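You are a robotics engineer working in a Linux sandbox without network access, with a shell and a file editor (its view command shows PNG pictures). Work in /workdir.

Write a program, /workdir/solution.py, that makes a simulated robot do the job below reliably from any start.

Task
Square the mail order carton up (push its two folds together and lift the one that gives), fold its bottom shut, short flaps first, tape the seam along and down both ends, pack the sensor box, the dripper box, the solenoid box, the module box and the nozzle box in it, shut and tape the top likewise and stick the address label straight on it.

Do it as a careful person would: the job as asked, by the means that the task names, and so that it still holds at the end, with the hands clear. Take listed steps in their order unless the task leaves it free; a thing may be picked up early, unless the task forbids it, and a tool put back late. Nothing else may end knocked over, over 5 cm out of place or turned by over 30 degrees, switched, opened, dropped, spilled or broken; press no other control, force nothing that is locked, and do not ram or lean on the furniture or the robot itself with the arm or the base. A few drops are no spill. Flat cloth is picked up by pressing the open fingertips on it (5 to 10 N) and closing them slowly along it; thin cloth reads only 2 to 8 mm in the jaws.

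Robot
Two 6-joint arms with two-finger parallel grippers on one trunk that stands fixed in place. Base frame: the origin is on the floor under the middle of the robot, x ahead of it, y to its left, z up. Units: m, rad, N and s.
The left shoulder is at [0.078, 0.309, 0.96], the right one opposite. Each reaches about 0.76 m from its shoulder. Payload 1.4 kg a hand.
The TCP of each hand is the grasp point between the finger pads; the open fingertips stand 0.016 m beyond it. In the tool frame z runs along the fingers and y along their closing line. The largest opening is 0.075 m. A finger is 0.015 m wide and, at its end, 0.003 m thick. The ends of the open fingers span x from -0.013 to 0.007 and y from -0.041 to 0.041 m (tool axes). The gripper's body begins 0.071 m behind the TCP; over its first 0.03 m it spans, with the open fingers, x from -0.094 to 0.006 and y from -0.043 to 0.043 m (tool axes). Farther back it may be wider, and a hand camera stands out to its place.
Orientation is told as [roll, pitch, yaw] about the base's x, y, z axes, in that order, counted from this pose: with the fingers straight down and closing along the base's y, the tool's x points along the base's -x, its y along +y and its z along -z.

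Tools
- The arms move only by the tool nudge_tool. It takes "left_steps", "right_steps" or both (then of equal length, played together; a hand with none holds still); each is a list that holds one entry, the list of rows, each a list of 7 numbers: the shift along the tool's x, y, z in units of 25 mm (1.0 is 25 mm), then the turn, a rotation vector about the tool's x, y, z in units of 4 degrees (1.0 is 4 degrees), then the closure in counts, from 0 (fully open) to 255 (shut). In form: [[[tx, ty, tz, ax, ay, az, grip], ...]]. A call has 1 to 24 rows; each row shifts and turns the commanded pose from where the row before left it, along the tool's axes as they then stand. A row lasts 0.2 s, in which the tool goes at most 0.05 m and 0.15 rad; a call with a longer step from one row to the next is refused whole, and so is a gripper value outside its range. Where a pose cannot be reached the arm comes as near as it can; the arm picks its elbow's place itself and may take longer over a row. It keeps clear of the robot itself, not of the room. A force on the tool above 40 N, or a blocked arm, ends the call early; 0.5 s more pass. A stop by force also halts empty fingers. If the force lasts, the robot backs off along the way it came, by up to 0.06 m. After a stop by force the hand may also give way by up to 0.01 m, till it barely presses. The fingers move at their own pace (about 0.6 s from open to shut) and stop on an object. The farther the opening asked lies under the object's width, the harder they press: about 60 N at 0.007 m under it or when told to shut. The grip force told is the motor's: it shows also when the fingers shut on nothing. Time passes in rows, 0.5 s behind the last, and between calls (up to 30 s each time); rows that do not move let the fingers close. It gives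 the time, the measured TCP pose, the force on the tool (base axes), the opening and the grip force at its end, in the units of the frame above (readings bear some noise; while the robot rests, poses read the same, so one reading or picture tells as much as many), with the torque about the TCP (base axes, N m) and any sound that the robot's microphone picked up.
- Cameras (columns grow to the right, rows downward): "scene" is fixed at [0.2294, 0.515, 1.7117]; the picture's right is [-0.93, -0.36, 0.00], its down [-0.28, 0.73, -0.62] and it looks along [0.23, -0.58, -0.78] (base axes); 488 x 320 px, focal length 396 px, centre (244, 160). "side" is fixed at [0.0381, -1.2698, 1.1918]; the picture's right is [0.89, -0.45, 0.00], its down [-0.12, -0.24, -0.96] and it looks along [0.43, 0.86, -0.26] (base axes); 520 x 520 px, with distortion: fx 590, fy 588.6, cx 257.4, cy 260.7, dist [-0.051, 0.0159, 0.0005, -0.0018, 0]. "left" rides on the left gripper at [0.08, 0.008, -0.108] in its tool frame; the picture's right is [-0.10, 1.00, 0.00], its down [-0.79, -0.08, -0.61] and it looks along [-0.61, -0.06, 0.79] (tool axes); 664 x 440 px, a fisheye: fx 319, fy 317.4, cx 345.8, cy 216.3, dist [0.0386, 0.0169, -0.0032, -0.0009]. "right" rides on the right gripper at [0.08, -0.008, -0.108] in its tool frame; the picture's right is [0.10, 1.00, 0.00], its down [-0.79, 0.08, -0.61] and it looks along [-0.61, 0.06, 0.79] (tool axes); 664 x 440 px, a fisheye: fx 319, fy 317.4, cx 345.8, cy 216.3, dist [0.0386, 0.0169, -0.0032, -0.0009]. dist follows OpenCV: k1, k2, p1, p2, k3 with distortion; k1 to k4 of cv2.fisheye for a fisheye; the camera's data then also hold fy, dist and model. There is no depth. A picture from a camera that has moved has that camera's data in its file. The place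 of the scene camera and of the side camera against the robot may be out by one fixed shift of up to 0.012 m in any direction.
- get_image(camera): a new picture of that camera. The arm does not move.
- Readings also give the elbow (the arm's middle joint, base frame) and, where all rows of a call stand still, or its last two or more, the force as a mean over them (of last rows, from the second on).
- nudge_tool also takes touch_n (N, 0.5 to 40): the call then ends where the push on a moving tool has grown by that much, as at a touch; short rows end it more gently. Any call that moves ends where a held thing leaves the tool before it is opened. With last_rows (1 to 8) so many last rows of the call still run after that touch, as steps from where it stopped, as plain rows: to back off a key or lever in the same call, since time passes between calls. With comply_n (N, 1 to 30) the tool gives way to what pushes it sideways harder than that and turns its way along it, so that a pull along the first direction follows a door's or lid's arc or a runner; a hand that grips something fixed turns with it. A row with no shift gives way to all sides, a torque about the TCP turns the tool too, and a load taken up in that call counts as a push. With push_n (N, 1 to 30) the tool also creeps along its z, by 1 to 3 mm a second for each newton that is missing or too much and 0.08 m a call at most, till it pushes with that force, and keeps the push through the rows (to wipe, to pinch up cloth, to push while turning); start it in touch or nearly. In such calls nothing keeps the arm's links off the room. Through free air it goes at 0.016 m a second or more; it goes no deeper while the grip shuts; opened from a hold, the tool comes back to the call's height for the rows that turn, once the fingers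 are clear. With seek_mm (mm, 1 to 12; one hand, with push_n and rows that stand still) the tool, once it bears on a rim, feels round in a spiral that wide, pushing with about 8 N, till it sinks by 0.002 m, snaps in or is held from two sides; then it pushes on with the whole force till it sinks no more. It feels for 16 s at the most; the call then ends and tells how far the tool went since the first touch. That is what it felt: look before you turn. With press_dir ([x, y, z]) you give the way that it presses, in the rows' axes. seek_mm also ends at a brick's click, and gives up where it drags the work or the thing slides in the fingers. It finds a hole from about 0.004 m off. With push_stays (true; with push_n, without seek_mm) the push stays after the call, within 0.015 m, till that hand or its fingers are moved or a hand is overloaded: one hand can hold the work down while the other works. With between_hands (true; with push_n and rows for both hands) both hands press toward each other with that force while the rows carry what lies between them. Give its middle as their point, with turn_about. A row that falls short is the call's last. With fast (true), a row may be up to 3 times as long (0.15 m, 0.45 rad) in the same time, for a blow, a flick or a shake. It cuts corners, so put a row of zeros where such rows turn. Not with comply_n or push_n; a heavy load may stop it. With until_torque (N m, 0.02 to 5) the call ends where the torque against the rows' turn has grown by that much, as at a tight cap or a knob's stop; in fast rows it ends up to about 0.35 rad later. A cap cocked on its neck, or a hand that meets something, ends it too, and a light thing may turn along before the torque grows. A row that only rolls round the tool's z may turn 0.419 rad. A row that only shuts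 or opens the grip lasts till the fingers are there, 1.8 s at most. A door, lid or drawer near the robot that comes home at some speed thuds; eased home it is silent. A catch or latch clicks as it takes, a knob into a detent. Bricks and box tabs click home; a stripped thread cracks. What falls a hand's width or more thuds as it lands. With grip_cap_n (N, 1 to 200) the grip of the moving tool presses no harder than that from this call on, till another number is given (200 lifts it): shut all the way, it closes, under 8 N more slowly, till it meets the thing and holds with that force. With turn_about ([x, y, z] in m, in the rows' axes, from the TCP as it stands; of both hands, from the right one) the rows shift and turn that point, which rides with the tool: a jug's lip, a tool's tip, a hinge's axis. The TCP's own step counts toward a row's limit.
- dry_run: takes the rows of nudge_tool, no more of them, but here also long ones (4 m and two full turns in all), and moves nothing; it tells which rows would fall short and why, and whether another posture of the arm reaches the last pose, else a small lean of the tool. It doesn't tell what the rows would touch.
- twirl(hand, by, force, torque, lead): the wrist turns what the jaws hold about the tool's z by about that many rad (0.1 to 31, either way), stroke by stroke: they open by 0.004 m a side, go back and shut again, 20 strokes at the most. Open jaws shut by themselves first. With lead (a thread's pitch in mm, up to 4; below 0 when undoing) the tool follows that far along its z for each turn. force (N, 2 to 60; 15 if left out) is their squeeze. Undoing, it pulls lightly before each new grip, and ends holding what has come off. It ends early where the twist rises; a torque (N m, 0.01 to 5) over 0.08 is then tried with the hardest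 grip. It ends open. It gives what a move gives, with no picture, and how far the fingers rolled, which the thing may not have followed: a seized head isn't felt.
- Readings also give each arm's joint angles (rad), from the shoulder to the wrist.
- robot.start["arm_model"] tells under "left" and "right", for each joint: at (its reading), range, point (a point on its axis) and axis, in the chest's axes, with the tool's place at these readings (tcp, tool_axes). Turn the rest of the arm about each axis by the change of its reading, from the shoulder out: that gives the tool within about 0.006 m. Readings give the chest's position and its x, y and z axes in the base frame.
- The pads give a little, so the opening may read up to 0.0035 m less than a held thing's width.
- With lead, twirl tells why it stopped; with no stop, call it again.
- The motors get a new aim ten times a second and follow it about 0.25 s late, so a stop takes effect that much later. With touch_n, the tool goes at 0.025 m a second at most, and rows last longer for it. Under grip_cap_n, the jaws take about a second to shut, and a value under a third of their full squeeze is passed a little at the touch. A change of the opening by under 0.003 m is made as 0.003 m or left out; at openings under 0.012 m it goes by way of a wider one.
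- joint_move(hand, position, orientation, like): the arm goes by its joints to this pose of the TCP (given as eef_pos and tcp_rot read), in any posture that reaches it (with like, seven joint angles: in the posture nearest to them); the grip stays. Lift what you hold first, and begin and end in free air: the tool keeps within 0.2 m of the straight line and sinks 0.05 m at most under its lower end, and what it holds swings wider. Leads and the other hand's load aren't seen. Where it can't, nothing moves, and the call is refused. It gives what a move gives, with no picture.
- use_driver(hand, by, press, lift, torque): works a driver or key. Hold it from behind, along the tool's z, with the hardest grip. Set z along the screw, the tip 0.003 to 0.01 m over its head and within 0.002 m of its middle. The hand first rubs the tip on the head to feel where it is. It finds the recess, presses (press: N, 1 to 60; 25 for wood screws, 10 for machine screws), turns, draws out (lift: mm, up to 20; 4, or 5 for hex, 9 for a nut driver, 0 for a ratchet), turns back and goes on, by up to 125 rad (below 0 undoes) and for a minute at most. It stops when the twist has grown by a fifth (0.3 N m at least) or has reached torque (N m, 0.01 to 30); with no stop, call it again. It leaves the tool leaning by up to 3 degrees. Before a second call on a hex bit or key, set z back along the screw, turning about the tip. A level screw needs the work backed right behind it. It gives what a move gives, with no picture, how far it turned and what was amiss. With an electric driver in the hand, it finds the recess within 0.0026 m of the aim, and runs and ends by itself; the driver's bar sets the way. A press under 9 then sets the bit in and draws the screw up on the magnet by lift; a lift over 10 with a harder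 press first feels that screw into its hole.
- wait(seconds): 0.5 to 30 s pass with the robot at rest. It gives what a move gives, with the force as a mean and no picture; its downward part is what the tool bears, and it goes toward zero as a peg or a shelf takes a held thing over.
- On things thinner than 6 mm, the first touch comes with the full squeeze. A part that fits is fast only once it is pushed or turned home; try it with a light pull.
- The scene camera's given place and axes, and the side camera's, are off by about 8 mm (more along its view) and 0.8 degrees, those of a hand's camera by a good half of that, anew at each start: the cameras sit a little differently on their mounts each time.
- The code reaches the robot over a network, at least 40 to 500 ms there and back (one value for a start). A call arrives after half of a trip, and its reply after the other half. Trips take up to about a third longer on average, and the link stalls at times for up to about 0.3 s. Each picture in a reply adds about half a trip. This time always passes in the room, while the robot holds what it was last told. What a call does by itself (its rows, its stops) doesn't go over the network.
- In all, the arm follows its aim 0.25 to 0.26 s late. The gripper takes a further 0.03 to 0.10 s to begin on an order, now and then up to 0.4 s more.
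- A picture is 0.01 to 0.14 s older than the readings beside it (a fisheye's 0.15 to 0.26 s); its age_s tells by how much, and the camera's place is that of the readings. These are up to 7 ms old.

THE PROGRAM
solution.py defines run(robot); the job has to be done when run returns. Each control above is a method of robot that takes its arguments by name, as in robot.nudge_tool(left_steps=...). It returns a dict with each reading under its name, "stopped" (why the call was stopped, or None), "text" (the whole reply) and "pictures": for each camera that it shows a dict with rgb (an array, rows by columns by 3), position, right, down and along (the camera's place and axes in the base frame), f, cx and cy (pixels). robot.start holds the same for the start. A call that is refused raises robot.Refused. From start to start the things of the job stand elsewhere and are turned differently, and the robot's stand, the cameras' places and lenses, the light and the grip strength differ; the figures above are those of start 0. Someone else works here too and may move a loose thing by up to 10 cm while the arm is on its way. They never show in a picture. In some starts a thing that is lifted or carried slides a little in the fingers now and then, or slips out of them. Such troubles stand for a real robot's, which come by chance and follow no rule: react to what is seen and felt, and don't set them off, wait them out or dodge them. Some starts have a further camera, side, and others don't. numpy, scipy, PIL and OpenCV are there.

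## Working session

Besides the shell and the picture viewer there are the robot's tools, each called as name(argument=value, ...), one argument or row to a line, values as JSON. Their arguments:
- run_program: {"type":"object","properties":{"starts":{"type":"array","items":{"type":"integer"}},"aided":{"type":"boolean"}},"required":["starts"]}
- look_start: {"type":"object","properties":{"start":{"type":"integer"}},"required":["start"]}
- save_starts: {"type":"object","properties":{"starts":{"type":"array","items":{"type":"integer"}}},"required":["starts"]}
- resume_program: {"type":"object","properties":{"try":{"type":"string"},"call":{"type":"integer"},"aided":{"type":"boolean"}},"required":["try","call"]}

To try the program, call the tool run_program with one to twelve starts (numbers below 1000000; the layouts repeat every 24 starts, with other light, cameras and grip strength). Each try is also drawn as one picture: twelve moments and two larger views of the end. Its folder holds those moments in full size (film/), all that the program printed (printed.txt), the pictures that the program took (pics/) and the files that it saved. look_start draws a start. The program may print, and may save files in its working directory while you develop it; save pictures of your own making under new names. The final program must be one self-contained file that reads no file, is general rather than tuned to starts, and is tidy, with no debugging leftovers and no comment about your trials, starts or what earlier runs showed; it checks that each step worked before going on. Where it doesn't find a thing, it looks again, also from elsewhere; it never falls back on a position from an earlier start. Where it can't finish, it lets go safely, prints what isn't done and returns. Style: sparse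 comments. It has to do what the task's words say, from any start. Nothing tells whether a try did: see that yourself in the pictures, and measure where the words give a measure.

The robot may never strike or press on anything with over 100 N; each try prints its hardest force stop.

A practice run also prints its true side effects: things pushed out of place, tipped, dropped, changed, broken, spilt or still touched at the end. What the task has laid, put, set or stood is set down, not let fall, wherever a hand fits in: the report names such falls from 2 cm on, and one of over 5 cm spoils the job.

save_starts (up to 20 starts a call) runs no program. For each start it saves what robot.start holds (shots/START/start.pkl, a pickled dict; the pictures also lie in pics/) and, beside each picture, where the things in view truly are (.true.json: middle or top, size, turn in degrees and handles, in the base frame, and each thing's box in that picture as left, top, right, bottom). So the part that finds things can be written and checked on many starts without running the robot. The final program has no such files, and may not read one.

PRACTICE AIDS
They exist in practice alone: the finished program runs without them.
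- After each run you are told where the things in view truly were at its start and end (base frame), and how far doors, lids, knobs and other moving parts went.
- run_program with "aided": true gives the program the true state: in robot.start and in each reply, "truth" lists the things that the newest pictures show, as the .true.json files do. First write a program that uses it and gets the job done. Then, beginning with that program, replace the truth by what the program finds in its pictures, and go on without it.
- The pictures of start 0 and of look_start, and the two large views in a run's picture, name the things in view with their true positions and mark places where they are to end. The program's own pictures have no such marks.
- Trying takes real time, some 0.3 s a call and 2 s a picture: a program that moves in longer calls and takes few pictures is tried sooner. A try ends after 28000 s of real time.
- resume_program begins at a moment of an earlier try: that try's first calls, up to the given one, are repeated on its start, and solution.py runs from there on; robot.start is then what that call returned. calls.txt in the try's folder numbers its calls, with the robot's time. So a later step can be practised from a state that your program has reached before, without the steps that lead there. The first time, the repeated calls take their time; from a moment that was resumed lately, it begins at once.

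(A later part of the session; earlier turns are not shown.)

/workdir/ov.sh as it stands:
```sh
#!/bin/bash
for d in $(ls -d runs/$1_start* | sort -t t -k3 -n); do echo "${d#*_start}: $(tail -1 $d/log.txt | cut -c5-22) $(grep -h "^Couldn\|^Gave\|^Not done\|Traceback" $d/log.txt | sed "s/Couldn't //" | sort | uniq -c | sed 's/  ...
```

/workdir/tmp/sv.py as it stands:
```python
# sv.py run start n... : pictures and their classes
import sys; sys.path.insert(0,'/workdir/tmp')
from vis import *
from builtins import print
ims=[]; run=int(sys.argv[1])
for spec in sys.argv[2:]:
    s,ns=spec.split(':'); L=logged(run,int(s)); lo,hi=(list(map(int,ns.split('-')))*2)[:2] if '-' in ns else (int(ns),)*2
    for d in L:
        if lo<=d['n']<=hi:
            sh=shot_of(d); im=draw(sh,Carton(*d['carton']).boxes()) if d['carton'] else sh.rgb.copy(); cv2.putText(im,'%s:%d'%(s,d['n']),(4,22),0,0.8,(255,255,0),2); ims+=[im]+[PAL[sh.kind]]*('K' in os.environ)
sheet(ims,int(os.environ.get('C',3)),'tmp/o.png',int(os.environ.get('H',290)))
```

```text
truly, at the end (base frame, m): mail order carton middle [0.411, -0.205, 0.876], turned -37.0 degrees; sensor box middle [0.351, 0.299, 0.76], turned 179.0 degrees; mail order carton inside top [0.464, -0.137, 0.921], turned -37.0 degrees; dripper box middle [0.349, 0.199, 0.757], turned 8.0 degrees; solenoid box middle [0.575, 0.275, 0.76], turned 26.0 degrees; module box middle [0.463, 0.249, 0.756], turned 141.0 degrees; nozzle box middle [0.504, 0.352, 0.755], turned 6.0 degrees; address label middle [0.678, -0.041, 0.815], turned -84.0 degrees
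truly, parts that move: mail order carton left bottom flap turns from 90 (shut) to 0 (open) degrees: 0 at the start, -6.6 to 153.1 on the way, 91.7 at the end; mail order carton front bottom flap turns from 90 (shut) to 0 (open) degrees: 0 at the start, -1.3 to 90.4 on the way, 90.3 at the end; mail order carton left wall turns from 90 (shut) to 0 (open) degrees: 2 at the start, 2 to 94.1 on the way, 89.8 at the end; mail order carton back bottom flap turns from 90 (shut) to 0 (open) degrees: 0 at the start, -2.5 to 90.4 on the way, 90.3 at the end; mail order carton right bottom flap turns from 90 (shut) to 0 (open) degrees: -0 at the start, -0 to 143.4 on the way, 91 at the end; mail order carton back wall turns from 90 (shut) to 0 (open) degrees: 178 at the start, 45 to 178 on the way, 90.2 at the end; mail order carton left top flap turns from 90 (shut) to 0 (open) degrees: 0 at the start, 0 to 0 on the way, 0 at the end; mail order carton front top flap turns from 90 (shut) to 0 (open) degrees: 0 at the start, 0 to 2.4 on the way, -0 at the end

start 102: the program ran to its end; ended at 1719 s after 896 calls; force stops 0; side effects: none; picture: runs/103_start102/film.png
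truly, at the start (base frame, m): mail order carton middle [0.461, -0.129, 0.742], turned -59.0 degrees; sensor box middle [0.58, 0.258, 0.76], turned 21.0 degrees; mail order carton inside top [0.423, -0.151, 0.828], turned -59.0 degrees; dripper box middle [0.492, 0.107, 0.757], turned -104.0 degrees; solenoid box middle [0.452, 0.204, 0.76], turned 73.0 degrees; module box middle [0.399, 0.083, 0.756], turned -86.0 degrees; nozzle box middle [0.454, 0.322, 0.755], turned 147.0 degrees; address label middle [0.686, 0.12, 0.815], turned -107.0 degrees; mail order carton left bottom flap middle [0.366, -0.144, 0.749], turned to 0.0 degrees (shut 90.0, open 0.0); mail order carton front bottom flap middle [0.381, -0.177, 0.742], turned to 0.0 degrees (shut 90.0, open 0.0); mail order carton left wall middle [0.443, -0.099, 0.749], turned to 2.0 degrees (shut 90.0, open 0.0); mail order carton left top flap middle [0.521, -0.053, 0.749], turned to 0.0 degrees (shut 90.0, open 0.0); mail order carton front top flap middle [0.542, -0.081, 0.742], turned to 0.0 degrees (shut 90.0, open 0.0); mail order carton back bottom flap middle [0.467, -0.323, 0.752], turned to 0.0 degrees (shut 90.0, open 0.0); mail order carton back wall middle [0.548, -0.275, 0.752], turned to 178.0 degrees (shut 90.0, open 0.0); mail order carton right bottom flap middle [0.488, -0.351, 0.745], turned to -0.0 degrees (shut 90.0, open 0.0)
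truly, at the end (base frame, m): mail order carton middle [0.51, -0.064, 0.792], turned -29.0 degrees; sensor box middle [0.511, -0.204, 0.767], turned -30.0 degrees; mail order carton inside top [0.467, -0.139, 0.748], turned -29.0 degrees; dripper box middle [0.516, -0.205, 0.805], turned 150.0 degrees; solenoid box middle [0.554, -0.147, 0.799], turned 151.0 degrees; module box middle [0.56, -0.156, 0.763], turned -29.0 degrees; nozzle box middle [0.484, -0.114, 0.758], turned 152.0 degrees; address label middle [0.457, -0.174, 0.845], turned -118.0 degrees; mail order carton back wall middle [0.424, -0.215, 0.792], turned to 90.1 degrees (shut 90.0, open 0.0); mail order carton back top flap middle [0.446, -0.177, 0.843], turned to 90.2 degrees (shut 90.0, open 0.0); red tape gun middle [0.584, -0.508, 0.769], turned 25.0 degrees
truly, parts that move: mail order carton left bottom flap turns from 90 (shut) to 0 (open) degrees: 0 at the start, 0 to 148.2 on the way, 89.7 at the end; mail order carton front bottom flap turns from 90 (shut) to 0 (open) degrees: 0 at the start, -1.7 to 90.3 on the way, 90 at the end; mail order carton left wall turns from 90 (shut) to 0 (open) degrees: 2 at the start, 2 to 108.5 on the way, 89.9 at the end; mail order carton left top flap turns from 90 (shut) to 0 (open) degrees: 0 at the start, 0 to 158.7 on the way, 95.5 at the end; mail order carton front top flap turns from 90 (shut) to 0 (open) degrees: 0 at the start, -0.6 to 90.3 on the way, 90.2 at the end; mail order carton back bottom flap turns from 90 (shut) to 0 (open) degrees: 0 at the start, -2.5 to 90.3 on the way, 90 at the end; mail order carton back wall turns from 90 (shut) to 0 (open) degrees: 178 at the start, 45 to 178 on the way, 90.1 at the end; mail order carton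 right bottom flap turns from 90 (shut) to 0 (open) degrees: -0 at the start, -0 to 142.4 on the way, 89.7 at the end

start 106: the program ran to its end; ended at 2144 s after 949 calls; force stops 0; side effects: none; picture: runs/103_start106/film.png
truly, at the start (base frame, m): mail order carton middle [0.526, -0.219, 0.742], turned -82.0 degrees; sensor box middle [0.499, 0.104, 0.76], turned 153.0 degrees; mail order carton inside top [0.481, -0.225, 0.828], turned -82.0 degrees; dripper box middle [0.456, -0.008, 0.757], turned -29.0 degrees; solenoid box middle [0.35, 0.16, 0.76], turned -77.0 degrees; module box middle [0.475, 0.235, 0.756], turned -54.0 degrees; nozzle box middle [0.35, 0.066, 0.755], turned -151.0 degrees; address label middle [0.614, 0.084, 0.815], turned -100.0 degrees; mail order carton left bottom flap middle [0.431, -0.197, 0.749], turned to 0.0 degrees (shut 90.0, open 0.0); mail order carton front bottom flap middle [0.433, -0.233, 0.742], turned to 0.0 degrees (shut 90.0, open 0.0); mail order carton left wall middle [0.52, -0.184, 0.749], turned to 2.0 degrees (shut 90.0, open 0.0); mail order carton back bottom flap middle [0.457, -0.401, 0.752], turned to 0.0 degrees (shut 90.0, open 0.0); mail order carton right bottom flap middle [0.466, -0.435, 0.745], turned to -0.0 degrees (shut 90.0, open 0.0); mail order carton back wall middle [0.55, -0.387, 0.752], turned to 178.0 degrees (shut 90.0, open 0.0); mail order carton left top flap middle [0.609, -0.171, 0.749], turned to 0.0 degrees (shut 90.0, open 0.0); mail order carton front top flap middle [0.618, -0.205, 0.742], turned to 0.0 degrees (shut 90.0, open 0.0)
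truly, at the end (base frame, m): mail order carton middle [0.503, -0.071, 0.792], turned -31.0 degrees; sensor box middle [0.505, -0.213, 0.767], turned 149.0 degrees; mail order carton inside top [0.458, -0.145, 0.748], turned -31.0 degrees; dripper box middle [0.503, -0.21, 0.805], turned -31.0 degrees; solenoid box middle [0.546, -0.157, 0.799], turned -33.0 degrees; module box middle [0.551, -0.164, 0.763], turned -30.0 degrees; nozzle box middle [0.482, -0.124, 0.76], turned -32.0 degrees; address label middle [0.448, -0.178, 0.845], turned -120.0 degrees; red tape gun middle [0.482, -0.641, 0.769], turned 24.0 degrees
truly, parts that move: mail order carton left bottom flap turns from 90 (shut) to 0 (open) degrees: 0 at the start, 0 to 150.9 on the way, 89.7 at the end; mail order carton front bottom flap turns from 90 (shut) to 0 (open) degrees: 0 at the start, -0.8 to 90.3 on the way, 90 at the end; mail order carton left wall turns from 90 (shut) to 0 (open) degrees: 2 at the start, 2 to 135 on the way, 90.5 at the end; mail order carton back bottom flap turns from 90 (shut) to 0 (open) degrees: 0 at the start, -2.6 to 90.3 on the way, 90 at the end; mail order carton right bottom flap turns from 90 (shut) to 0 (open) degrees: -0 at the start, -0 to 133.8 on the way, 89.7 at the end; mail order carton back wall turns from 90 (shut) to 0 (open) degrees: 178 at the start, 45 to 178 on the way, 89.5 at the end; mail order carton left top flap turns from 90 (shut) to 0 (open) degrees: 0 at the start, 0 to 160.3 on the way, 96.8 at the end; mail order carton front top flap turns from 90 (shut) to 0 (open) degrees: 0 at the start, -0.5 to 90.3 on the way, 90.2 at the end

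start 107: the program ran to its end; ended at 1635 s after 930 calls; force stops 0; side effects: none; picture: runs/103_start107/film.png
truly, at the start (base frame, m): mail order carton middle [0.459, -0.104, 0.742], turned -93.0 degrees; sensor box middle [0.457, 0.218, 0.76], turned 141.0 degrees; mail order carton inside top [0.415, -0.102, 0.828], turned -93.0 degrees; dripper box middle [0.479, 0.103, 0.757], turned -106.0 degrees; solenoid box middle [0.421, 0.32, 0.76], turned -122.0 degrees; module box middle [0.375, 0.075, 0.756], turned 104.0 degrees; nozzle box middle [0.56, 0.21, 0.755], turned -112.0 degrees; address label middle [0.671, 0.084, 0.815], turned -81.0 degrees; mail order carton left bottom flap middle [0.371, -0.065, 0.749], turned to 0.0 degrees (shut 90.0, open 0.0); mail order carton front bottom flap middle [0.366, -0.1, 0.742], turned to 0.0 degrees (shut 90.0, open 0.0); mail order carton left wall middle [0.461, -0.069, 0.749], turned to 2.0 degrees (shut 90.0, open 0.0); mail order carton back bottom flap middle [0.358, -0.27, 0.752], turned to 0.0 degrees (shut 90.0, open 0.0); mail order carton right bottom flap middle [0.36, -0.305, 0.745], turned to -0.0 degrees (shut 90.0, open 0.0); mail order carton back wall middle [0.452, -0.274, 0.752], turned to 178.0 degrees (shut 90.0, open 0.0); mail order carton left top flap middle [0.551, -0.073, 0.749], turned to 0.0 degrees (shut 90.0, open 0.0); mail order carton right wall middle [0.45, -0.309, 0.745], turned to 2.0 degrees (shut 90.0, open 0.0)
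truly, at the end (base frame, m): mail order carton middle [0.516, -0.067, 0.792], turned -27.0 degrees; sensor box middle [0.525, -0.205, 0.767], turned 153.0 degrees; mail order carton inside top [0.476, -0.144, 0.748], turned -27.0 degrees; dripper box middle [0.525, -0.205, 0.805], turned 153.0 degrees; solenoid box middle [0.564, -0.151, 0.799], turned 153.0 degrees; module box middle [0.57, -0.155, 0.763], turned 154.0 degrees; nozzle box middle [0.49, -0.116, 0.758], turned 154.0 degrees; address label middle [0.46, -0.182, 0.845], turned -118.0 degrees
truly, parts that move: mail order carton left bottom flap turns from 90 (shut) to 0 (open) degrees: 0 at the start, 0 to 150.4 on the way, 89.7 at the end; mail order carton front bottom flap turns from 90 (shut) to 0 (open) degrees: 0 at the start, -0.2 to 90.3 on the way, 90 at the end; mail order carton left wall turns from 90 (shut) to 0 (open) degrees: 2 at the start, 2 to 92.4 on the way, 90 at the end; mail order carton back bottom flap turns from 90 (shut) to 0 (open) degrees: 0 at the start, -2.5 to 90.3 on the way, 90 at the end; mail order carton right bottom flap turns from 90 (shut) to 0 (open) degrees: -0 at the start, -0 to 135 on the way, 89.7 at the end; mail order carton back wall turns from 90 (shut) to 0 (open) degrees: 178 at the start, 45 to 178 on the way, 90 at the end; mail order carton left top flap turns from 90 (shut) to 0 (open) degrees: 0 at the start, 0 to 159.9 on the way, 95.7 at the end; mail order carton right wall turns from 90 (shut) to 0 (open) degrees: 2 at the start, 2 to 135 on the way, 90 at the end

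start 109: the program ran to its end; ended at 1847 s after 912 calls; force stops 0; side effects: none; picture: runs/103_start109/film.png
truly, at the start (base frame, m): mail order carton middle [0.48, -0.095, 0.742], turned -90.0 degrees; sensor box middle [0.545, 0.253, 0.76], turned 107.0 degrees; mail order carton inside top [0.435, -0.095, 0.828], turned -90.0 degrees; dripper box middle [0.439, 0.09, 0.757], turned -76.0 degrees; solenoid box middle [0.46, 0.197, 0.76], turned 71.0 degrees; module box middle [0.549, 0.071, 0.756], turned -20.0 degrees; nozzle box middle [0.397, 0.309, 0.755], turned -73.0 degrees; address label middle [0.655, 0.145, 0.815], turned -90.0 degrees; mail order carton left bottom flap middle [0.39, -0.06, 0.749], turned to 0.0 degrees (shut 90.0, open 0.0); mail order carton front bottom flap middle [0.386, -0.095, 0.742], turned to 0.0 degrees (shut 90.0, open 0.0); mail order carton back bottom flap middle [0.386, -0.265, 0.752], turned to 0.0 degrees (shut 90.0, open 0.0); mail order carton left wall middle [0.48, -0.06, 0.749], turned to 2.0 degrees (shut 90.0, open 0.0); mail order carton right bottom flap middle [0.39, -0.3, 0.745], turned to -0.0 degrees (shut 90.0, open 0.0); label feeder middle [0.681, 0.145, 0.777], turned -90.0 degrees; mail order carton back wall middle [0.48, -0.265, 0.752], turned to 178.0 degrees (shut 90.0, open 0.0); mail order carton right wall middle [0.48, -0.3, 0.745], turned to 2.0 degrees (shut 90.0, open 0.0)
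truly, at the end (base frame, m): mail order carton middle [0.517, -0.071, 0.792], turned -32.0 degrees; sensor box middle [0.515, -0.209, 0.767], turned 148.0 degrees; mail order carton inside top [0.471, -0.145, 0.748], turned -32.0 degrees; dripper box middle [0.521, -0.21, 0.805], turned -32.0 degrees; solenoid box middle [0.558, -0.16, 0.799], turned 147.0 degrees; module box middle [0.565, -0.161, 0.763], turned -32.0 degrees; nozzle box middle [0.495, -0.12, 0.76], turned 149.0 degrees; address label middle [0.461, -0.176, 0.845], turned -122.0 degrees; red tape gun middle [0.513, -0.511, 0.769], turned 11.0 degrees; mail order carton back wall middle [0.425, -0.219, 0.792], turned to 90.1 degrees (shut 90.0, open 0.0); mail order carton back top flap middle [0.448, -0.182, 0.843], turned to 90.1 degrees (shut 90.0, open 0.0)
truly, parts that move: mail order carton left bottom flap turns from 90 (shut) to 0 (open) degrees: 0 at the start, -0.1 to 157.2 on the way, 90.7 at the end; mail order carton front bottom flap turns from 90 (shut) to 0 (open) degrees: 0 at the start, -1.9 to 90.5 on the way, 90 at the end; mail order carton back bottom flap turns from 90 (shut) to 0 (open) degrees: 0 at the start, -2.4 to 90.4 on the way, 90 at the end; mail order carton left wall turns from 90 (shut) to 0 (open) degrees: 2 at the start, 2 to 109.1 on the way, 89.9 at the end; mail order carton right bottom flap turns from 90 (shut) to 0 (open) degrees: -0 at the start, -0 to 142.2 on the way, 89.7 at the end; mail order carton back wall turns from 90 (shut) to 0 (open) degrees: 178 at the start, 45 to 178 on the way, 90.1 at the end; mail order carton right wall turns from 90 (shut) to 0 (open) degrees: 2 at the start, 2 to 135 on the way, 89.9 at the end; mail order carton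 left top flap turns from 90 (shut) to 0 (open) degrees: 0 at the start, -0.3 to 160.1 on the way, 96.6 at the end

start 111: the program ran to its end; ended at 2151 s after 1048 calls; force stops 0; side effects: none; picture: runs/103_start111/film.png
truly, at the start (base frame, m): mail order carton middle [0.48, -0.145, 0.742], turned -90.0 degrees; sensor box middle [0.541, 0.159, 0.76], turned -52.0 degrees; mail order carton inside top [0.435, -0.145, 0.828], turned -90.0 degrees; dripper box middle [0.384, 0.024, 0.757], turned -41.0 degrees; solenoid box middle [0.39, 0.245, 0.76], turned -91.0 degrees; module box middle [0.361, 0.159, 0.756], turned 75.0 degrees; nozzle box middle [0.455, 0.16, 0.755], turned -85.0 degrees; address label middle [0.655, 0.095, 0.815], turned -90.0 degrees; mail order carton left bottom flap middle [0.39, -0.11, 0.749], turned to 0.0 degrees (shut 90.0, open 0.0); mail order carton front bottom flap middle [0.386, -0.145, 0.742], turned to 0.0 degrees (shut 90.0, open 0.0); mail order carton left wall middle [0.48, -0.11, 0.749], turned to 2.0 degrees (shut 90.0, open 0.0); mail order carton back bottom flap middle [0.386, -0.315, 0.752], turned to 0.0 degrees (shut 90.0, open 0.0); mail order carton right bottom flap middle [0.39, -0.35, 0.745], turned to -0.0 degrees (shut 90.0, open 0.0); mail order carton back wall middle [0.48, -0.315, 0.752], turned to 178.0 degrees (shut 90.0, open 0.0); mail order carton left top flap middle [0.57, -0.11, 0.749], turned to 0.0 degrees (shut 90.0, open 0.0); mail order carton front top flap middle [0.574, -0.145, 0.742], turned to 0.0 degrees (shut 90.0, open 0.0)
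truly, at the end (base frame, m): mail order carton middle [0.496, -0.074, 0.792], turned -30.0 degrees; sensor box middle [0.5, -0.216, 0.767], turned -31.0 degrees; mail order carton inside top [0.453, -0.15, 0.748], turned -30.0 degrees; dripper box middle [0.5, -0.212, 0.805], turned -29.0 degrees; solenoid box middle [0.54, -0.159, 0.799], turned -30.0 degrees; module box middle [0.547, -0.166, 0.763], turned 150.0 degrees; nozzle box middle [0.471, -0.121, 0.758], turned 152.0 degrees; address label middle [0.444, -0.186, 0.845], turned -119.0 degrees; red tape gun middle [0.517, -0.562, 0.769], turned 10.0 degrees; mail order carton back wall middle [0.41, -0.225, 0.792], turned to 90.0 degrees (shut 90.0, open 0.0); mail order carton back top flap middle [0.431, -0.188, 0.843], turned to 90.1 degrees (shut 90.0, open 0.0)
truly, parts that move: mail order carton left bottom flap turns from 90 (shut) to 0 (open) degrees: 0 at the start, -0.3 to 153.7 on the way, 89.7 at the end; mail order carton front bottom flap turns from 90 (shut) to 0 (open) degrees: 0 at the start, -8.6 to 90.4 on the way, 90 at the end; mail order carton left wall turns from 90 (shut) to 0 (open) degrees: 2 at the start, 2 to 110 on the way, 90 at the end; mail order carton back bottom flap turns from 90 (shut) to 0 (open) degrees: 0 at the start, -7.6 to 90.4 on the way, 90 at the end; mail order carton right bottom flap turns from 90 (shut) to 0 (open) degrees: -0 at the start, -0 to 141.8 on the way, 89.7 at the end; mail order carton back wall turns from 90 (shut) to 0 (open) degrees: 178 at the start, 45 to 178 on the way, 90 at the end; mail order carton left top flap turns from 90 (shut) to 0 (open) degrees: 0 at the start, -0.1 to 159.4 on the way, 95.9 at the end; mail order carton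 front top flap turns from 90 (shut) to 0 (open) degrees: 0 at the start, -1 to 90.3 on the way, 90.2 at the end
```

```bash
cd /workdir; ./ov.sh 103 2>&1 | cut -c1-200 | head -80; grep -h "tape contrasts" runs/103_*/log.txt
```

```text
90: t 1048 cpu 48 tape  1 Gave up trying to look things over; 1 Not done: shutting and taping the bottom, packing the module box, packing the nozzle box, packing the sensor box, packing the dripper bo
91: t 2015 cpu 51 tape 
92: t 1779 cpu 53 tape  1 pack the solenoid box: a move was stopped; 1 pack the solenoid box: the solenoid isn't where it was; 1 stick the label on: the left arm's place is taken;
93: t 1864 cpu 48 tape 
94: t 1735 cpu 52 tape  1 pack the nozzle box: the nozzle isn't where it was;
95: t 1940 cpu 58 tape  1 make room: the solenoid isn't where it was; 1 pack the sensor box: the sensor isn't where it was;
97: t 1229 cpu 52 tape  1 Gave up trying to look things over; 1 Not done: packing the module box, packing the nozzle box, packing the sensor box, packing the dripper box, packing the solenoid box, shu
102: t 1719 cpu 48 tape  1 pack the sensor box: the sensor isn't where it was;
106: t 2143 cpu 49 tape  1 pack the module box: the module isn't where it was;
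107: t 1634 cpu 49 tape 
109: t 1847 cpu 49 tape 
111: t 2151 cpu 61 tape  1 square the carton up: the fold doesn't give;
tape contrasts [0.2  0.18 0.17 0.61 0.59 0.56 0.15 0.59]
tape contrasts [0.15 0.13 0.12 0.71 0.7  0.67 0.11 0.58]
tape contrasts [0.21 0.19 0.17 0.65 0.58 0.57 0.53 0.59]
tape contrasts [0.2  0.19 0.17 0.75 0.7  0.64 0.52 0.47]
tape contrasts [0.12 0.11 0.1  0.67 0.63 0.6  0.57 0.56]
tape contrasts [0.1  0.09 0.09 0.72 0.7  0.68 0.56 0.57]
tape contrasts [0.22 0.22 0.21 0.67 0.61 0.58 0.14 0.18]
tape contrasts [0.14 0.13 0.11 0.69 0.7  0.67 0.11 0.31]
tape contrasts [0.14 0.13 0.12 0.64 0.63 0.61 0.21 0.26]
tape contrasts [0.11 0.11 0.11 0.75 0.73 0.71 0.19 0.29]
tape contrasts [0.23 0.22 0.21 0.6  0.59 0.55 0.56 0.59]
tape contrasts [0.14 0.14 0.13 0.63 0.58 0.54 0.58 0.59]
tape contrasts [0.17 0.16 0.14 0.62 0.62 0.59 0.54 0.52]
tape contrasts [0.1  0.1  0.1  0.66 0.67 0.67 0.55 0.54]
tape contrasts [0.24 0.27 0.26 0.66 0.62 0.61 0.34 0.51]
tape contrasts [0.13 0.12 0.12 0.6  0.59 0.58 0.24 0.56]
tape contrasts [0.25 0.21 0.19 0.67 0.64 0.61 0.51 0.56]
tape contrasts [0.13 0.12 0.12 0.62 0.61 0.56 0.54 0.54]
tape contrasts [0.18 0.16 0.17 0.62 0.6  0.58 0.5  0.54]
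tape contrasts [0.18 0.17 0.17 0.67 0.65 0.62 0.54 0.54]
tape contrasts [0.26 0.23 0.22 0.65 0.62 0.57 0.28 0.58]
```

```bash
cd /workdir && grep -n "==" runs/103_start90/log.txt | tail -12; awk '/== tape the bottom/{f=1} f' runs/103_start90/log.txt | cut -c1-180 | head -50; echo; grep -n "==" runs/103_start97/log.txt | tail -8;  awk '/== tape the bottom/{f=1} f' runs/103_start97/log.txt | cut -c1-180 | grep -v "rip" | head -90
```

```text
153:[448 768s] == look things over
163:[476 802s] == look things over
173:[503 833s] == look things over
184:[536 895s] == put the tape gun back
188:[541 903s] == look things over
198:[568 937s] == look things over
208:[595 967s] == look things over
218:[622 1000s] == look things over
228:[651 1039s] == draw back
229:[651 1039s] == draw back
230:[652 1044s] == draw back
231:[652 1044s] == draw back
[398 690s] == tape the bottom
  [406] glance gun [ 0.422 -0.657  0.769] | share 1.03 err 1 mm 0 deg moved 6
gun gap 0.0218
  [414] see up0 0.460 -0.143 yaw -35 sh 89 fl [53 88 53 90] [0 0 0 0] | share 0.85 err 2 mm 0.5 deg sh 0 [ 1  5  1 -2]
      [417] heard: thud
      [417] TEXT stopped in row 5 (right hand): the held thing left the tool; the commanded pose is now the measured one
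stopped: stopped in row 5 (right hand): the held thing left the tool; the commanded pose is now the measured one [] [('right', array([-0.12,  0.4 , -0.06, -1.74, -1.06, -0.34]), ar
Couldn't tape the bottom: a move was stopped
[419 734s] == look things over
   astray 421 right [0.012 0.071] [0.    0.    0.    0.071 0.    0.   ] [ 0.7  0.2 -1.6]
  [426] see up0 0.435 -0.125 yaw -34 sh 89 fl [52 88 52 90] [1 0 0 0] | share 0.84 err 2 mm 0.4 deg sh 1 [ 2  4  1 -2]
  [430] seek gun [ 0.42  -0.652  0.803] | share 0.00 err 203 mm 112 deg BAD
  [433] seek gun [ 0.42  -0.652  0.803] | share 0.00 err 179 mm 152 deg BAD
  [436] seek gun [ 0.42  -0.652  0.803] | share 0.00 err 246 mm 154 deg BAD
  [439] seek gun [ 0.42  -0.652  0.803] | share 0.00 err 236 mm 28 deg BAD
  [442] seek gun [ 0.42  -0.652  0.803] | share 0.11 err 443 mm 134 deg BAD
  [445] seek gun [ 0.839 -0.321  0.769] | share 0.00 err 542 mm 47 deg BAD
  [448] seek gun [ 0.839 -0.321  0.769] | share 0.00 err 756 mm 58 deg BAD
Couldn't look things over: the gun isn't found
[448 768s] == look things over
  [454] see up0 0.435 -0.125 yaw -34 sh 89 fl [52 88 52 90] [1 0 0 0] | share 0.79 err 2 mm 0.3 deg sh 0 [-1 -1  0  0]
  [458] seek gun [ 0.839 -0.321  0.769] | share 0.00 err 401 mm 71 deg BAD
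  [461] seek gun [ 0.839 -0.321  0.769] | share 0.00 err 752 mm 18 deg BAD
  [464] seek gun [ 0.839 -0.321  0.769] | share 0.00 err 738 mm 179 deg BAD
  [467] seek gun [ 0.839 -0.321  0.769] | share 0.00 err 769 mm 161 deg BAD
  [470] seek gun [ 0.839 -0.321  0.769] | share 0.00 err 741 mm 12 deg BAD
  [473] seek gun [ 0.839 -0.321  0.769] | share 0.00 err 409 mm 52 deg BAD
  [476] seek gun [ 0.839 -0.321  0.769] | share 0.00 err 727 mm 51 deg BAD
Couldn't look things over: the gun isn't found
[476 802s] == look things over
  [481] see up0 0.435 -0.125 yaw -34 sh 89 fl [52 88 52 90] [1 0 0 0] | share 0.67 err 2 mm 0.1 deg sh 1 [-5 -4  0  7]
  [485] seek gun [ 0.839 -0.321  0.769] | share 0.00 err 735 mm 31 deg BAD
  [488] seek gun [ 0.839 -0.321  0.769] | share 0.00 err 752 mm 173 deg BAD
  [491] seek gun [ 0.839 -0.321  0.769] | share 0.00 err 566 mm 35 deg BAD
  [494] seek gun [ 0.839 -0.321  0.769] | share 0.00 err 680 mm 70 deg BAD
  [497] seek gun [ 0.839 -0.321  0.769] | share 0.00 err 769 mm 51 deg BAD
  [500] seek gun [ 0.839 -0.321  0.769] | share 0.00 err 714 mm 150 deg BAD
  [503] seek gun [ 0.839 -0.321  0.769] | share 0.00 err 678 mm 87 deg BAD
Couldn't look things over: the gun isn't found
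[503 833s] == look things over
  [508] see up0 0.435 -0.125 yaw -34 sh 89 fl [52 88 52 90] [1 0 0 0] | share 0.74 err 2 mm 0.0 deg sh 0 [ 0  2  1 12] BAD
  [512] seek gun [ 0.839 -0.321  0.769] | share 0.00 err 745 mm 170 deg BAD
  [515] seek gun [ 0.839 -0.321  0.769] | share 0.00 err 634 mm 22 deg BAD
  [520] seek gun [ 0.839 -0.321  0.769] | share 0.00 err 449 mm 173 deg BAD
  [523] seek gun [ 0.839 -0.321  0.769] | share 0.00 err 305 mm 161 deg BAD
  [528] seek gun [ 0.839 -0.321  0.769] | share 0.00 err 439 mm 11 deg BAD
  [533] seek gun [ 0.839 -0.321  0.769] | share 0.00 err 241 mm 150 deg BAD
  [536] seek gun [ 0.839 -0.321  0.769] | share 0.00 err 339 mm 2 deg BAD
Couldn't look things over: the gun isn't found
Gave up trying to look things over

244:[631 1060s] == look things over
254:[660 1101s] == look things over
264:[688 1145s] == look things over
274:[716 1178s] == look things over
284:[745 1220s] == draw back
285:[745 1220s] == draw back
286:[746 1225s] == draw back
287:[746 1225s] == draw back
[391 685s] == tape the bottom
  [399] glance gun [ 0.426 -0.696  0.769] | share 0.75 err 2 mm 1 deg moved 0
gun gap 0.0218
  [406] see up0 0.460 -0.139 yaw -38 sh 90 fl [53 88 53 92] [0 0 0 0] | share 0.90 err 1 mm 0.2 deg sh 0 [-1 -1 -1  7]
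  [410] gun check [2.3 1.8 1.1] -0.4 true -0.2 share 0.74
hold 1.0 0.034 [-0.884  0.559 -0.109 -1.349 -0.166 -0.115]
  [416] confirm up0 0.460 -0.139 yaw -38 sh 90 fl [53 88 53 92] [0 0 0 0] | share 0.93 err 5 mm 0.4 deg sh 1 [-1 -1  0  7]
      roll [-134.  -50.  -10.] (0, 0) -> [-133.    0.  -50.] [-0.5  0.   0. ]
      roll [-134.  -50.  -10.] (7, 0) -> [-131.   -1.  -50.] [ 6.5  0.  -0.5]
      roll [-134.  -26.  -10.] (7, 0) -> [-130.    2.  -28.] [6.5 0.  0. ]
      roll [-131.  -10.  -10.] (5, 1) -> [-121.   -4.    3.] [ 4.  0. -1.]
      roll [-131.   -2.  -10.] (5, 1) -> [-85.   1.   6.] [ 1.5 -1.  -2.5]
      roll [-75.  11. -10.] (1, -8) -> [-56.   4.   9.] [ 0.   0.  -8.5]
      roll [-57.  11. -10.] (1, -8) -> [-49.   4.   9.] [ 0.5 -1.  -9. ]
      roll [-40.  11. -10.] (1, -8) -> [-32.   0.   9.] [ 0.5  0.  -8.5]
  [427] mid tape up0 0.460 -0.139 yaw -38 sh 90 fl [90 91 90 92] [0 0 0 0] gun off [-0. -2. -3.]
      roll [  0.  11. -20.] (1, -8) -> [13. -0.  9.] [-0.5 -0.5 -9. ]
      roll [ 42.  11. -34.] (1, -8) -> [54. -0.  9.] [ -1.  -2. -10.]
      roll [ 80.  11. -48.] (1, -8) -> [86. -5.  7.] [ 0.5  0.5 -7.5]
hold 0.99 0.03 [-0.567  0.718 -0.113 -1.74   0.733  0.362]
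      roll [ 96.  11. -48.] (1, -7) -> [101.   0.   6.] [ 0.  -0.5 -7. ]
      roll [112.  11. -48.] (1, -7) -> [114.   1.   6.] [ 0.  -0.5 -7.5]
      roll [136.  -4. -48.] (0, 0) -> [137.   2.  -8.] [-1.5 -1.5 -1. ]
      roll [136. -13. -48.] (0, 0) -> [136.   2. -17.] [-1.  -1.5 -0.5]
      roll [136. -18. -48.] (0, 0) -> [136.   1. -23.] [-1.  -1.5 -1. ]
      roll [134. -22. -48.] (-7, -1) -> [132.   1. -21.] [-8.  -2.  -2.5]
      roll [134. -30. -48.] (-7, -1) -> [130.   6. -38.] [-7.5 -1.5 -1.5]
      roll [134. -38. -48.] (-7, -1) -> [130.   2. -41.] [-8. -2. -2.]
      roll [134. -46. -48.] (-7, -1) -> [130.   3. -53.] [-7.5 -1.  -1. ]
      roll [134. -46. -40.] (-5, 0) -> [130.  -4. -40.] [-7.5 -4.  -4. ]
      roll [164. -45. -40.] (0, 0) -> [166.  -4. -50.] [-1.  -1.5 -1. ]
      roll [175.   0. -40.] (0, 0) -> [176.  -4.   2.] [-1.5 -2.  -1.5]
      roll [154.  50. -40.] (0, 0) -> [160.  -1.  51.] [-2. -3. -2.]
  [459] seek gun [ 0.434 -0.706  0.769] | share 0.63 err 179 mm 179 deg BAD
  [464] see up0 0.460 -0.138 yaw -38 sh 90 fl [90 90 90 90] [0 0 0 0] | share 0.93 err 0 mm 0.1 deg sh 0 [0 0 0 0]
tape contrasts [0.26 0.23 0.22 0.65 0.62 0.57 0.28 0.58]
[469 842s] == turn the tape gun round
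move gun [ 0.4  -0.64] 29.99999999999999 tilt 0.0 askew [ 7. -0. -0.] 1.3891347618019847 1.2695541251494986
  [477] glance gun [ 0.434 -0.706  0.769] | share 0.55 err 179 mm 180 deg BAD moved 179
gun gap 0.0218
   astray 480 right [0.011 0.071] [-0.004 -0.007 -0.002  0.006 -0.07   0.007] [-0.4 -1.7 -6.8]
   astray 483 right [0.016 0.081] [-0.004  0.003 -0.009  0.016  0.08  -0.013] [-5.3  5.7 -4.2]
   astray 485 right [0.014 0.086] [ 0.003  0.003 -0.009  0.016  0.085 -0.006] [-3.   3.5 -3.1]
   astray 487 right [0.013 0.084] [ 0.003  0.003 -0.009  0.01   0.083 -0.006] [-4.4  5.8 -4. ]
   astray 489 right [0.014 0.086] [ 0.003  0.003 -0.009  0.01   0.085 -0.006] [-4.3  4.6 -3.2]
      [494] heard: thud, thud
  [497] seek gun [ 0.434 -0.706  0.769] | share 0.00 err 209 mm 83 deg BAD
  [500] seek gun [ 0.434 -0.706  0.769] | share 0.00 err 157 mm 54 deg BAD
  [503] seek gun [ 0.434 -0.706  0.769] | share 0.00 err 183 mm 48 deg BAD
  [506] seek gun [ 0.434 -0.706  0.769] | share 0.00 err 233 mm 37 deg BAD
  [509] seek gun [ 0.434 -0.706  0.769] | share 0.00 err 42 mm 138 deg BAD
  [512] seek gun [ 0.434 -0.706  0.769] | share 0.00 err 69 mm 15 deg BAD
  [515] seek gun [ 0.434 -0.706  0.769] | share 0.00 err 119 mm 180 deg BAD
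Couldn't turn the tape gun round: the gun isn't found
[515 905s] == look things over
  [520] see up0 0.460 -0.138 yaw -38 sh 90 fl [90 90 90 90] [0 0 0 0] | share 0.96 err 1 mm 0.0 deg sh 0 [0 0 0 0]
  [524] seek gun [ 0.434 -0.706  0.769] | share 0.00 err 209 mm 95 deg BAD
  [527] seek gun [ 0.434 -0.706  0.769] | share 0.00 err 181 mm 121 deg BAD
  [530] seek gun [ 0.434 -0.706  0.769] | share 0.00 err 163 mm 89 deg BAD
  [533] seek gun [ 0.434 -0.706  0.769] | share 0.00 err 166 mm 26 deg BAD
  [536] seek gun [ 0.434 -0.706  0.769] | share 0.00 err 254 mm 55 deg BAD
  [539] seek gun [ 0.434 -0.706  0.769] | share 0.00 err 149 mm 43 deg BAD
  [542] seek gun [ 0.434 -0.706  0.769] | share 0.00 err 171 mm 111 deg BAD
Couldn't look things over: the gun isn't found
[542 940s] == look things over
  [548] see up0 0.460 -0.138 yaw -38 sh 90 fl [90 90 90 90] [0 0 0 0] | share 0.96 err 2 mm 0.1 deg sh -0 [0 0 0 0]
  [552] seek gun [ 0.434 -0.706  0.769] | share 0.00 err 209 mm 86 deg BAD
  [555] seek gun [ 0.434 -0.706  0.769] | share 0.00 err 144 mm 155 deg BAD
  [558] seek gun [ 0.434 -0.706  0.769] | share 0.00 err 336 mm 26 deg BAD
  [561] seek gun [ 0.434 -0.706  0.769] | share 0.00 err 197 mm 88 deg BAD
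  [564] seek gun [ 0.434 -0.706  0.769] | share 0.00 err 191 mm 49 deg BAD
  [567] seek gun [ 0.434 -0.706  0.769] | share 0.00 err 373 mm 163 deg BAD
  [570] seek gun [ 0.434 -0.706  0.769] | share 0.00 err 288 mm 89 deg BAD
Couldn't look things over: the gun isn't found
[570 975s] == look things over
  [575] see up0 0.460 -0.138 yaw -38 sh 90 fl [90 90 90 90] [0 0 0 0] | share 0.96 err 2 mm 0.1 deg sh 0 [0 0 0 0]
  [579] seek gun [ 0.434 -0.706  0.769] | share 0.00 err 209 mm 86 deg BAD
  [582] seek gun [ 0.434 -0.706  0.769] | share 0.00 err 194 mm 158 deg BAD
  [585] seek gun [ 0.434 -0.706  0.769] | share 0.00 err 173 mm 140 deg BAD
  [588] seek gun [ 0.434 -0.706  0.769] | share 0.00 err 155 mm 20 deg BAD
  [591] seek gun [ 0.434 -0.706  0.769] | share 0.00 err 157 mm 8 deg BAD
  [594] seek gun [ 0.434 -0.706  0.769] | share 0.00 err 154 mm 146 deg BAD
  [597] seek gun [ 0.434 -0.706  0.769] | share 0.00 err 440 mm 157 deg BAD
Couldn't look things over: the gun isn't found
[597 1012s] == look things over
  [602] see up0 0.460 -0.138 yaw -38 sh 90 fl [90 90 90 90] [0 0 0 0] | share 0.93 err 2 mm 0.1 deg sh -0 [0 0 0 0]
  [606] seek gun [ 0.434 -0.706  0.769] | share 0.00 err 209 mm 86 deg BAD
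  [609] seek gun [ 0.434 -0.706  0.769] | share 0.00 err 116 mm 152 deg BAD
  [612] seek gun [ 0.434 -0.706  0.769] | share 0.00 err 204 mm 135 deg BAD
  [616] seek gun [ 0.434 -0.706  0.769] | share 0.00 err 237 mm 171 deg BAD
```

View /workdir/runs/103_start90/film.png

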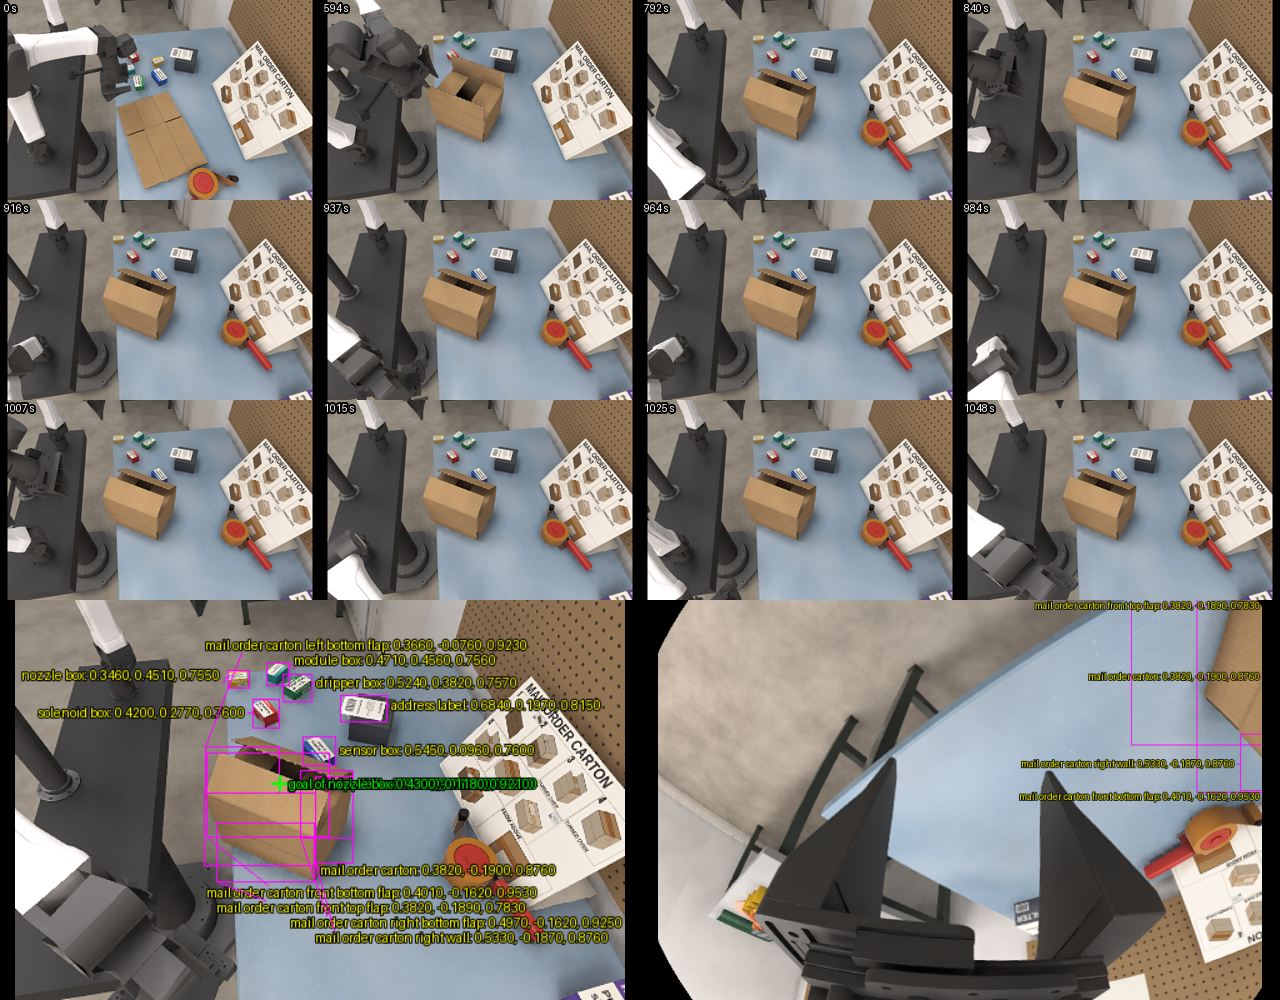

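```bash
cd /workdir && sed -n 1,62p src/job.py && sed -n 476,577p src/job.py
```

```text
# ---------------------------------------------------------------- the job
GUN_BALLS = np.array([[0.04 + 0.03 * math.cos(a), 0.007 + 0.03 * math.sin(a), 0, 0.03] for a in np.arange(6) * math.pi / 3]
                     + [[0.138, -0.044, z, 0.018] for z in (-0.012, 0.012)] + [[0.105, -0.03, 0, 0.026]]
                     + [[x, -0.017, 0, 0.017] for x in (-0.14, -0.11, -0.08, -0.05, -0.02)])
ROLLER, ROLLER_R = np.array([0.143, -0.051, 0]), 0.011
FLOOR = TABLE + 2 * CARD
CORNER = np.array([0.007, 0.003, TIP])
# where the boxes go: from the carton's middle away from the left arm and to the left, and on which other box
SLOTS = {"module": (0.088, 0.033, None), "nozzle": (0.003, 0.033, None), "sensor": (0.071, -0.033, None),
         "dripper": (0.073, -0.033, "sensor"), "solenoid": (0.081, 0.033, "module")}
SPARE_SLOT = (-0.008, -0.033, None)
# where the carton stands for each part of the job: x, y and the heading of its seam
SHORT_FLAPS, TAPING, TIPPING, PACKING = (0.46, -0.14, -60 * D2R), (0.46, -0.14, -35 * D2R), (0.48, -0.1, 0), (0.425, -0.03, -42 * D2R)
LYING = (0.56, -0.205, -12 * D2R)


def on_table(place):
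    return pose([*place[:2], TABLE], rz(place[2]))


def standing(place):
    """An open carton that stands upright at a place."""
    M = pose([*place[:2], TABLE + CARD / 2 + HIGH_LONG], rz(place[2] - math.pi / 2) @ ry(-math.pi / 2))
    return Carton(M @ pose([0, 0, -WIDE / 2 - CARD / 2]), math.pi / 2, [[math.pi / 2] * 4, [0] * 4])


def floor_frame(carton):
    """Frame on the floor of the open carton, x along it and away from the left arm."""
    M = carton.middle
    return pose([*M[:2, 3], FLOOR], rz(wrap(math.atan2(M[1, 1], M[0, 1]) + 0.7, math.pi) - 0.7))


def end_walls(F):
    return [(F @ pose([end * (LONG / 2 + 0.1), 0, 0]), np.array([0.1, 0.1, up])) for end, up in ((-1, 0.215), (1, 0.183))]


def over_slot(F, T):
    """Where the tool last stops on its way down to these poses in the carton."""
    along, _, high = np.moveaxis((inv(F) @ T)[..., :3, 3], -1, 0)
    return pose(np.multiply.outer(0.25 * np.minimum(0.055 - along, 0), F[:3, 0]) + np.multiply.outer(np.maximum(0.025, 0.063 - high), EZ)) @ T


def gun_grasp(tilt, flip):
    return pose(GUN_GRIP, frame(ry(-np.asarray(tilt, float)) @ -EZ, y=flip * EY))


GUN_GRIP, GUN_TILTS = np.array([-0.07, -0.017, 0]), np.arange(0, 61, 10) * D2R
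GUN_GRASPS, TAPING_GRASP = gun_grasp(GUN_TILTS, 1), gun_grasp(0.1, -1)


class Job(Eyes, Aided):
    def __init__(self, link):
        super().__init__(link)
        self.home = self.gun_spot = self.grasp = self.in_spare_slot = None
        self.cleared = self.gun_home = self.label_laid = self.labelled = False
        self.long_flaps_shut = self.given_up = False
        self.flat_tries, self.strips, self.drift = 0, 0, 0.0

    @property
    def taped(self):
        self.see_carton()

    def gun_ways(self, gun, grasp):
        T = gun @ grasp
        return np.stack([pose(0.02 * EZ) @ T @ pose([0, 0, -0.05]), T, pose(0.04 * EZ) @ T], -3)

    def rate_gun(self, guns, cost):
        """For each of the grasps, the best of these poses of the gun to take it at or leave it at, and its worth."""
        ways = self.gun_ways(guns[:, None], GUN_GRASPS).reshape(-1, 3, 4, 4)
        table, *rest = self.fixed(("gun",))
        score = self.rate(self.right, ways, rest + self.carton.boxes(), [table], 0.07, False, 3000).reshape(len(guns), -1)
        worth = 2 * score - cost[:, None] - 10 * (score < 0)
        return guns[worth.argmax(0)], worth.max(0)

    def gun_picks(self):
        """Where the hand can't stand square to the gun, it takes it askew."""
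        twist, side = grid(np.arange(-24, 25, 8) * D2R, np.arange(-14, 15, 7) * D2R)
        turned = pose(GUN_GRIP + np.outer(0.04 * np.abs(side), EZ), rz(twist) @ rx(side)) @ pose(-GUN_GRIP)
        return self.rate_gun(self.things["gun"][0] @ turned, 2.5 * np.abs(twist) + 5 * np.abs(side))

    def take_gun(self, gun, grasp):
        R = self.right
        self.approach(R, self.gun_ways(gun, grasp), 0.07)
        way = self.glance(R, "gun") @ self.gun_ways(gun, grasp)
        self.follow({R: way[:2]}, 0.06)
        self.refine(R, within=0.003)
        self.jaws({R: 0}, grip_cap_n=200)
        print('gun gap', R.gap)  #dev
        if R.gap < 0.01:
            self.doubtful.add("gun")
            raise Failed("the fingers have missed the tape gun")
        self.hold_gun(grasp)
        self.follow({R: way[2]}, 0.06)

    def hold_gun(self, grasp):
        R = self.right
        self.grasp, R.holds = grasp, "gun"
        R.load = (0.45, apply(inv(grasp), [0, 0.01, 0.01]))
        R.held = np.c_[apply(inv(grasp), GUN_BALLS[:, :3]), GUN_BALLS[:, 3]]

    def check_gun(self):
        """Sees from the left hand how the gun hangs in the right one, as it may have turned in the fingers."""
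        L, R = self.arms
        gun = R.T @ inv(self.grasp)
        self.view_along(L, apply(gun, HANDLE[0][:3, 3]), gun[:3, :3] @ [0, 0.92, 0.4], (0.2, 0.25, 0.3), (0, 15, 30), "looking at the tape gun")
        R.held = None
        self.tag = 'gun check'  #dev
        x, _, share = fit(self.shoot(L), lambda x: R.T @ pose(x[:3], ry(x[3])) @ inv(self.grasp) @ HANDLE[0][None], HANDLE[1][None],
                          (0.006, 0.002, 0.006, 0.15), among("red"), (0.016, 0.008, 0.005, 0.003), step=0.003)
        self.aid_gun(x, share)  #dev
        self.hold_gun(self.grasp @ inv(pose(x[:3], ry(x[3]))) if share > 0.5 else self.grasp)

    def put_gun(self, gun):
        R = self.right
        way = self.gun_ways(gun, self.grasp)
        self.approach(R, way[::-1])
        self.follow({R: way[1]}, 0.04)
        R.release()
        self.things["gun"] = gun, self.things["gun"][1]
        self.settle(R)
        self.jaws({R: 0.07})
        self.follow({R: way[0]}, 0.08)
        self.seek("gun", self.shoot(R, "scene"))

    def move_gun(self, spots, cost):
        """Takes the gun to the best of these places."""
        picks, picked = self.gun_picks()
        puts, put = self.rate_gun(spots, cost)
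        k = np.argmax(picked + put - 0.3 * np.abs(GUN_TILTS - 0.6))
        print('move gun', puts[k][:2, 3], logr(puts[k][:3, :3])[2] / D2R, 'tilt', GUN_TILTS[k] / D2R, 'askew', logr((inv(self.things['gun'][0]) @ picks[k])[:3, :3]) / D2R, picked[k], put[k])  #dev
        if min(picked[k], put[k]) < -8:
            raise Failed("the right arm has no posture for moving the tape gun")
        self.take_gun(picks[k], GUN_GRASPS[k])
        self.gun_spot = puts[k]
        self.put_gun(self.gun_spot)

    def gun_is_ready(self):
        ways = self.gun_ways(self.things["gun"][0], TAPING_GRASP)
        return self.gun_spot is not None and self.right.solve(ways)[1].min() > 0.03

    def stage_gun(self):
        """Lays the gun where the right hand can take it the way round that taping needs."""
        if self.gun_spot is None:
            self.home = self.things["gun"][0]
        x, y, yaw = grid(np.arange(0.34, 0.6, 0.02), np.arange(-0.8, -0.56, 0.02), np.arange(0, 101, 10) * D2R)
        spots = pose(np.c_[x, y, 0 * x + GUN_HIGH], rz(yaw))
        balls = GUN_BALLS[:, :3] @ np.swapaxes(spots[:, :3, :3], 1, 2) + spots[:, None, :3, 3]
        room = (box_distance(balls, self.everything(("gun", "table"))) - GUN_BALLS[:, 3]).min(-1)
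        keep = (room > 0.04) & np.all(balls[:, :9, :2].min(1) > [self.edge + 0.09, self.rims[0] + 0.04], 1)
        score = self.rate(self.right, self.gun_ways(spots, TAPING_GRASP), self.everything(("gun", "table")), (), 0.07, False)
        cost = 2 * (1 - np.maximum(score, -1)) + 3 * (score < 0.4) + 10 * np.maximum(0.08 - room, 0)
        cost += 8 * np.maximum(balls[..., 1].max(1) + 0.65, 0) + 8 * np.maximum(self.edge + 0.01 - balls[..., 0].min(1), 0)
        if not keep.any():
            raise Failed("there is no free spot for the tape gun")
        self.move_gun(spots[keep], cost[keep])

    def return_gun(self):
        x, y, twist = grid(np.arange(-2, 3) * 0.012, np.arange(-2, 3) * 0.012, np.arange(-18, 19, 6) * D2R)
        self.move_gun(self.home @ planar(np.c_[x, y, twist]), 30 * np.hypot(x, y) + 2 * np.abs(twist))
        self.gun_home = bool(np.all(np.array(apart(self.things["gun"][0], self.home)) < [0.04, 24 * D2R]))
        self.park(self.right)
```

```bash
cd /workdir && for f in $(grep -l "held thing left" runs/0[89]*/log.txt runs/1*/log.txt runs/07*/log.txt); do awk -v f=$f '/== /{s=$0} /^stopped: .*held thing left/{print f, s}' $f; done | sed 's/runs\///; s/\/log.txt//' | awk '{$2="";$3=""; print}' | cut -c1-80 | grep -v "pack the\|make room" ; echo; grep -c . /dev/null; for r in 091 098 101 103; do cat runs/${r}_*/log.txt | grep -c "^stopped: .*held thing left"; done; sed -n 476,497p runs/103_start97/calls.txt | cut -c1-200; C=4 H=230 python3 tmp/sv.py 103 97:457-459 97:476-477 97:495-497
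```

```text
085_start12   == put the tape gun back
085_start15   == put the tape gun back
088_start7   == stand the carton up
098_start49   == tape the top
098_start50   == tape the bottom
098_start62   == turn the tape gun round
098_start65   == stick the label on
103_start90   == tape the bottom
076_start11   == stand the carton up
076_start5   == put the tape gun back
076_start9   == turn the tape gun round

0
2
11
2
2
476 859.7 s get_image
477 859.9 s get_image
478 862.3 s nudge_tool
479 863.7 s nudge_tool
480 865.5 s nudge_tool
481 866.4 s joint_move
482 871.9 s nudge_tool
483 874.9 s nudge_tool
484 875.8 s joint_move
485 877.0 s nudge_tool
486 877.9 s joint_move
487 878.9 s nudge_tool
488 879.7 s joint_move
489 880.8 s nudge_tool
490 881.6 s joint_move
491 882.7 s nudge_tool
492 884.5 s nudge_tool
493 885.7 s nudge_tool
494 887.1 s nudge_tool
495 889.1 s nudge_tool
496 889.3 s get_image
497 889.5 s get_image
```

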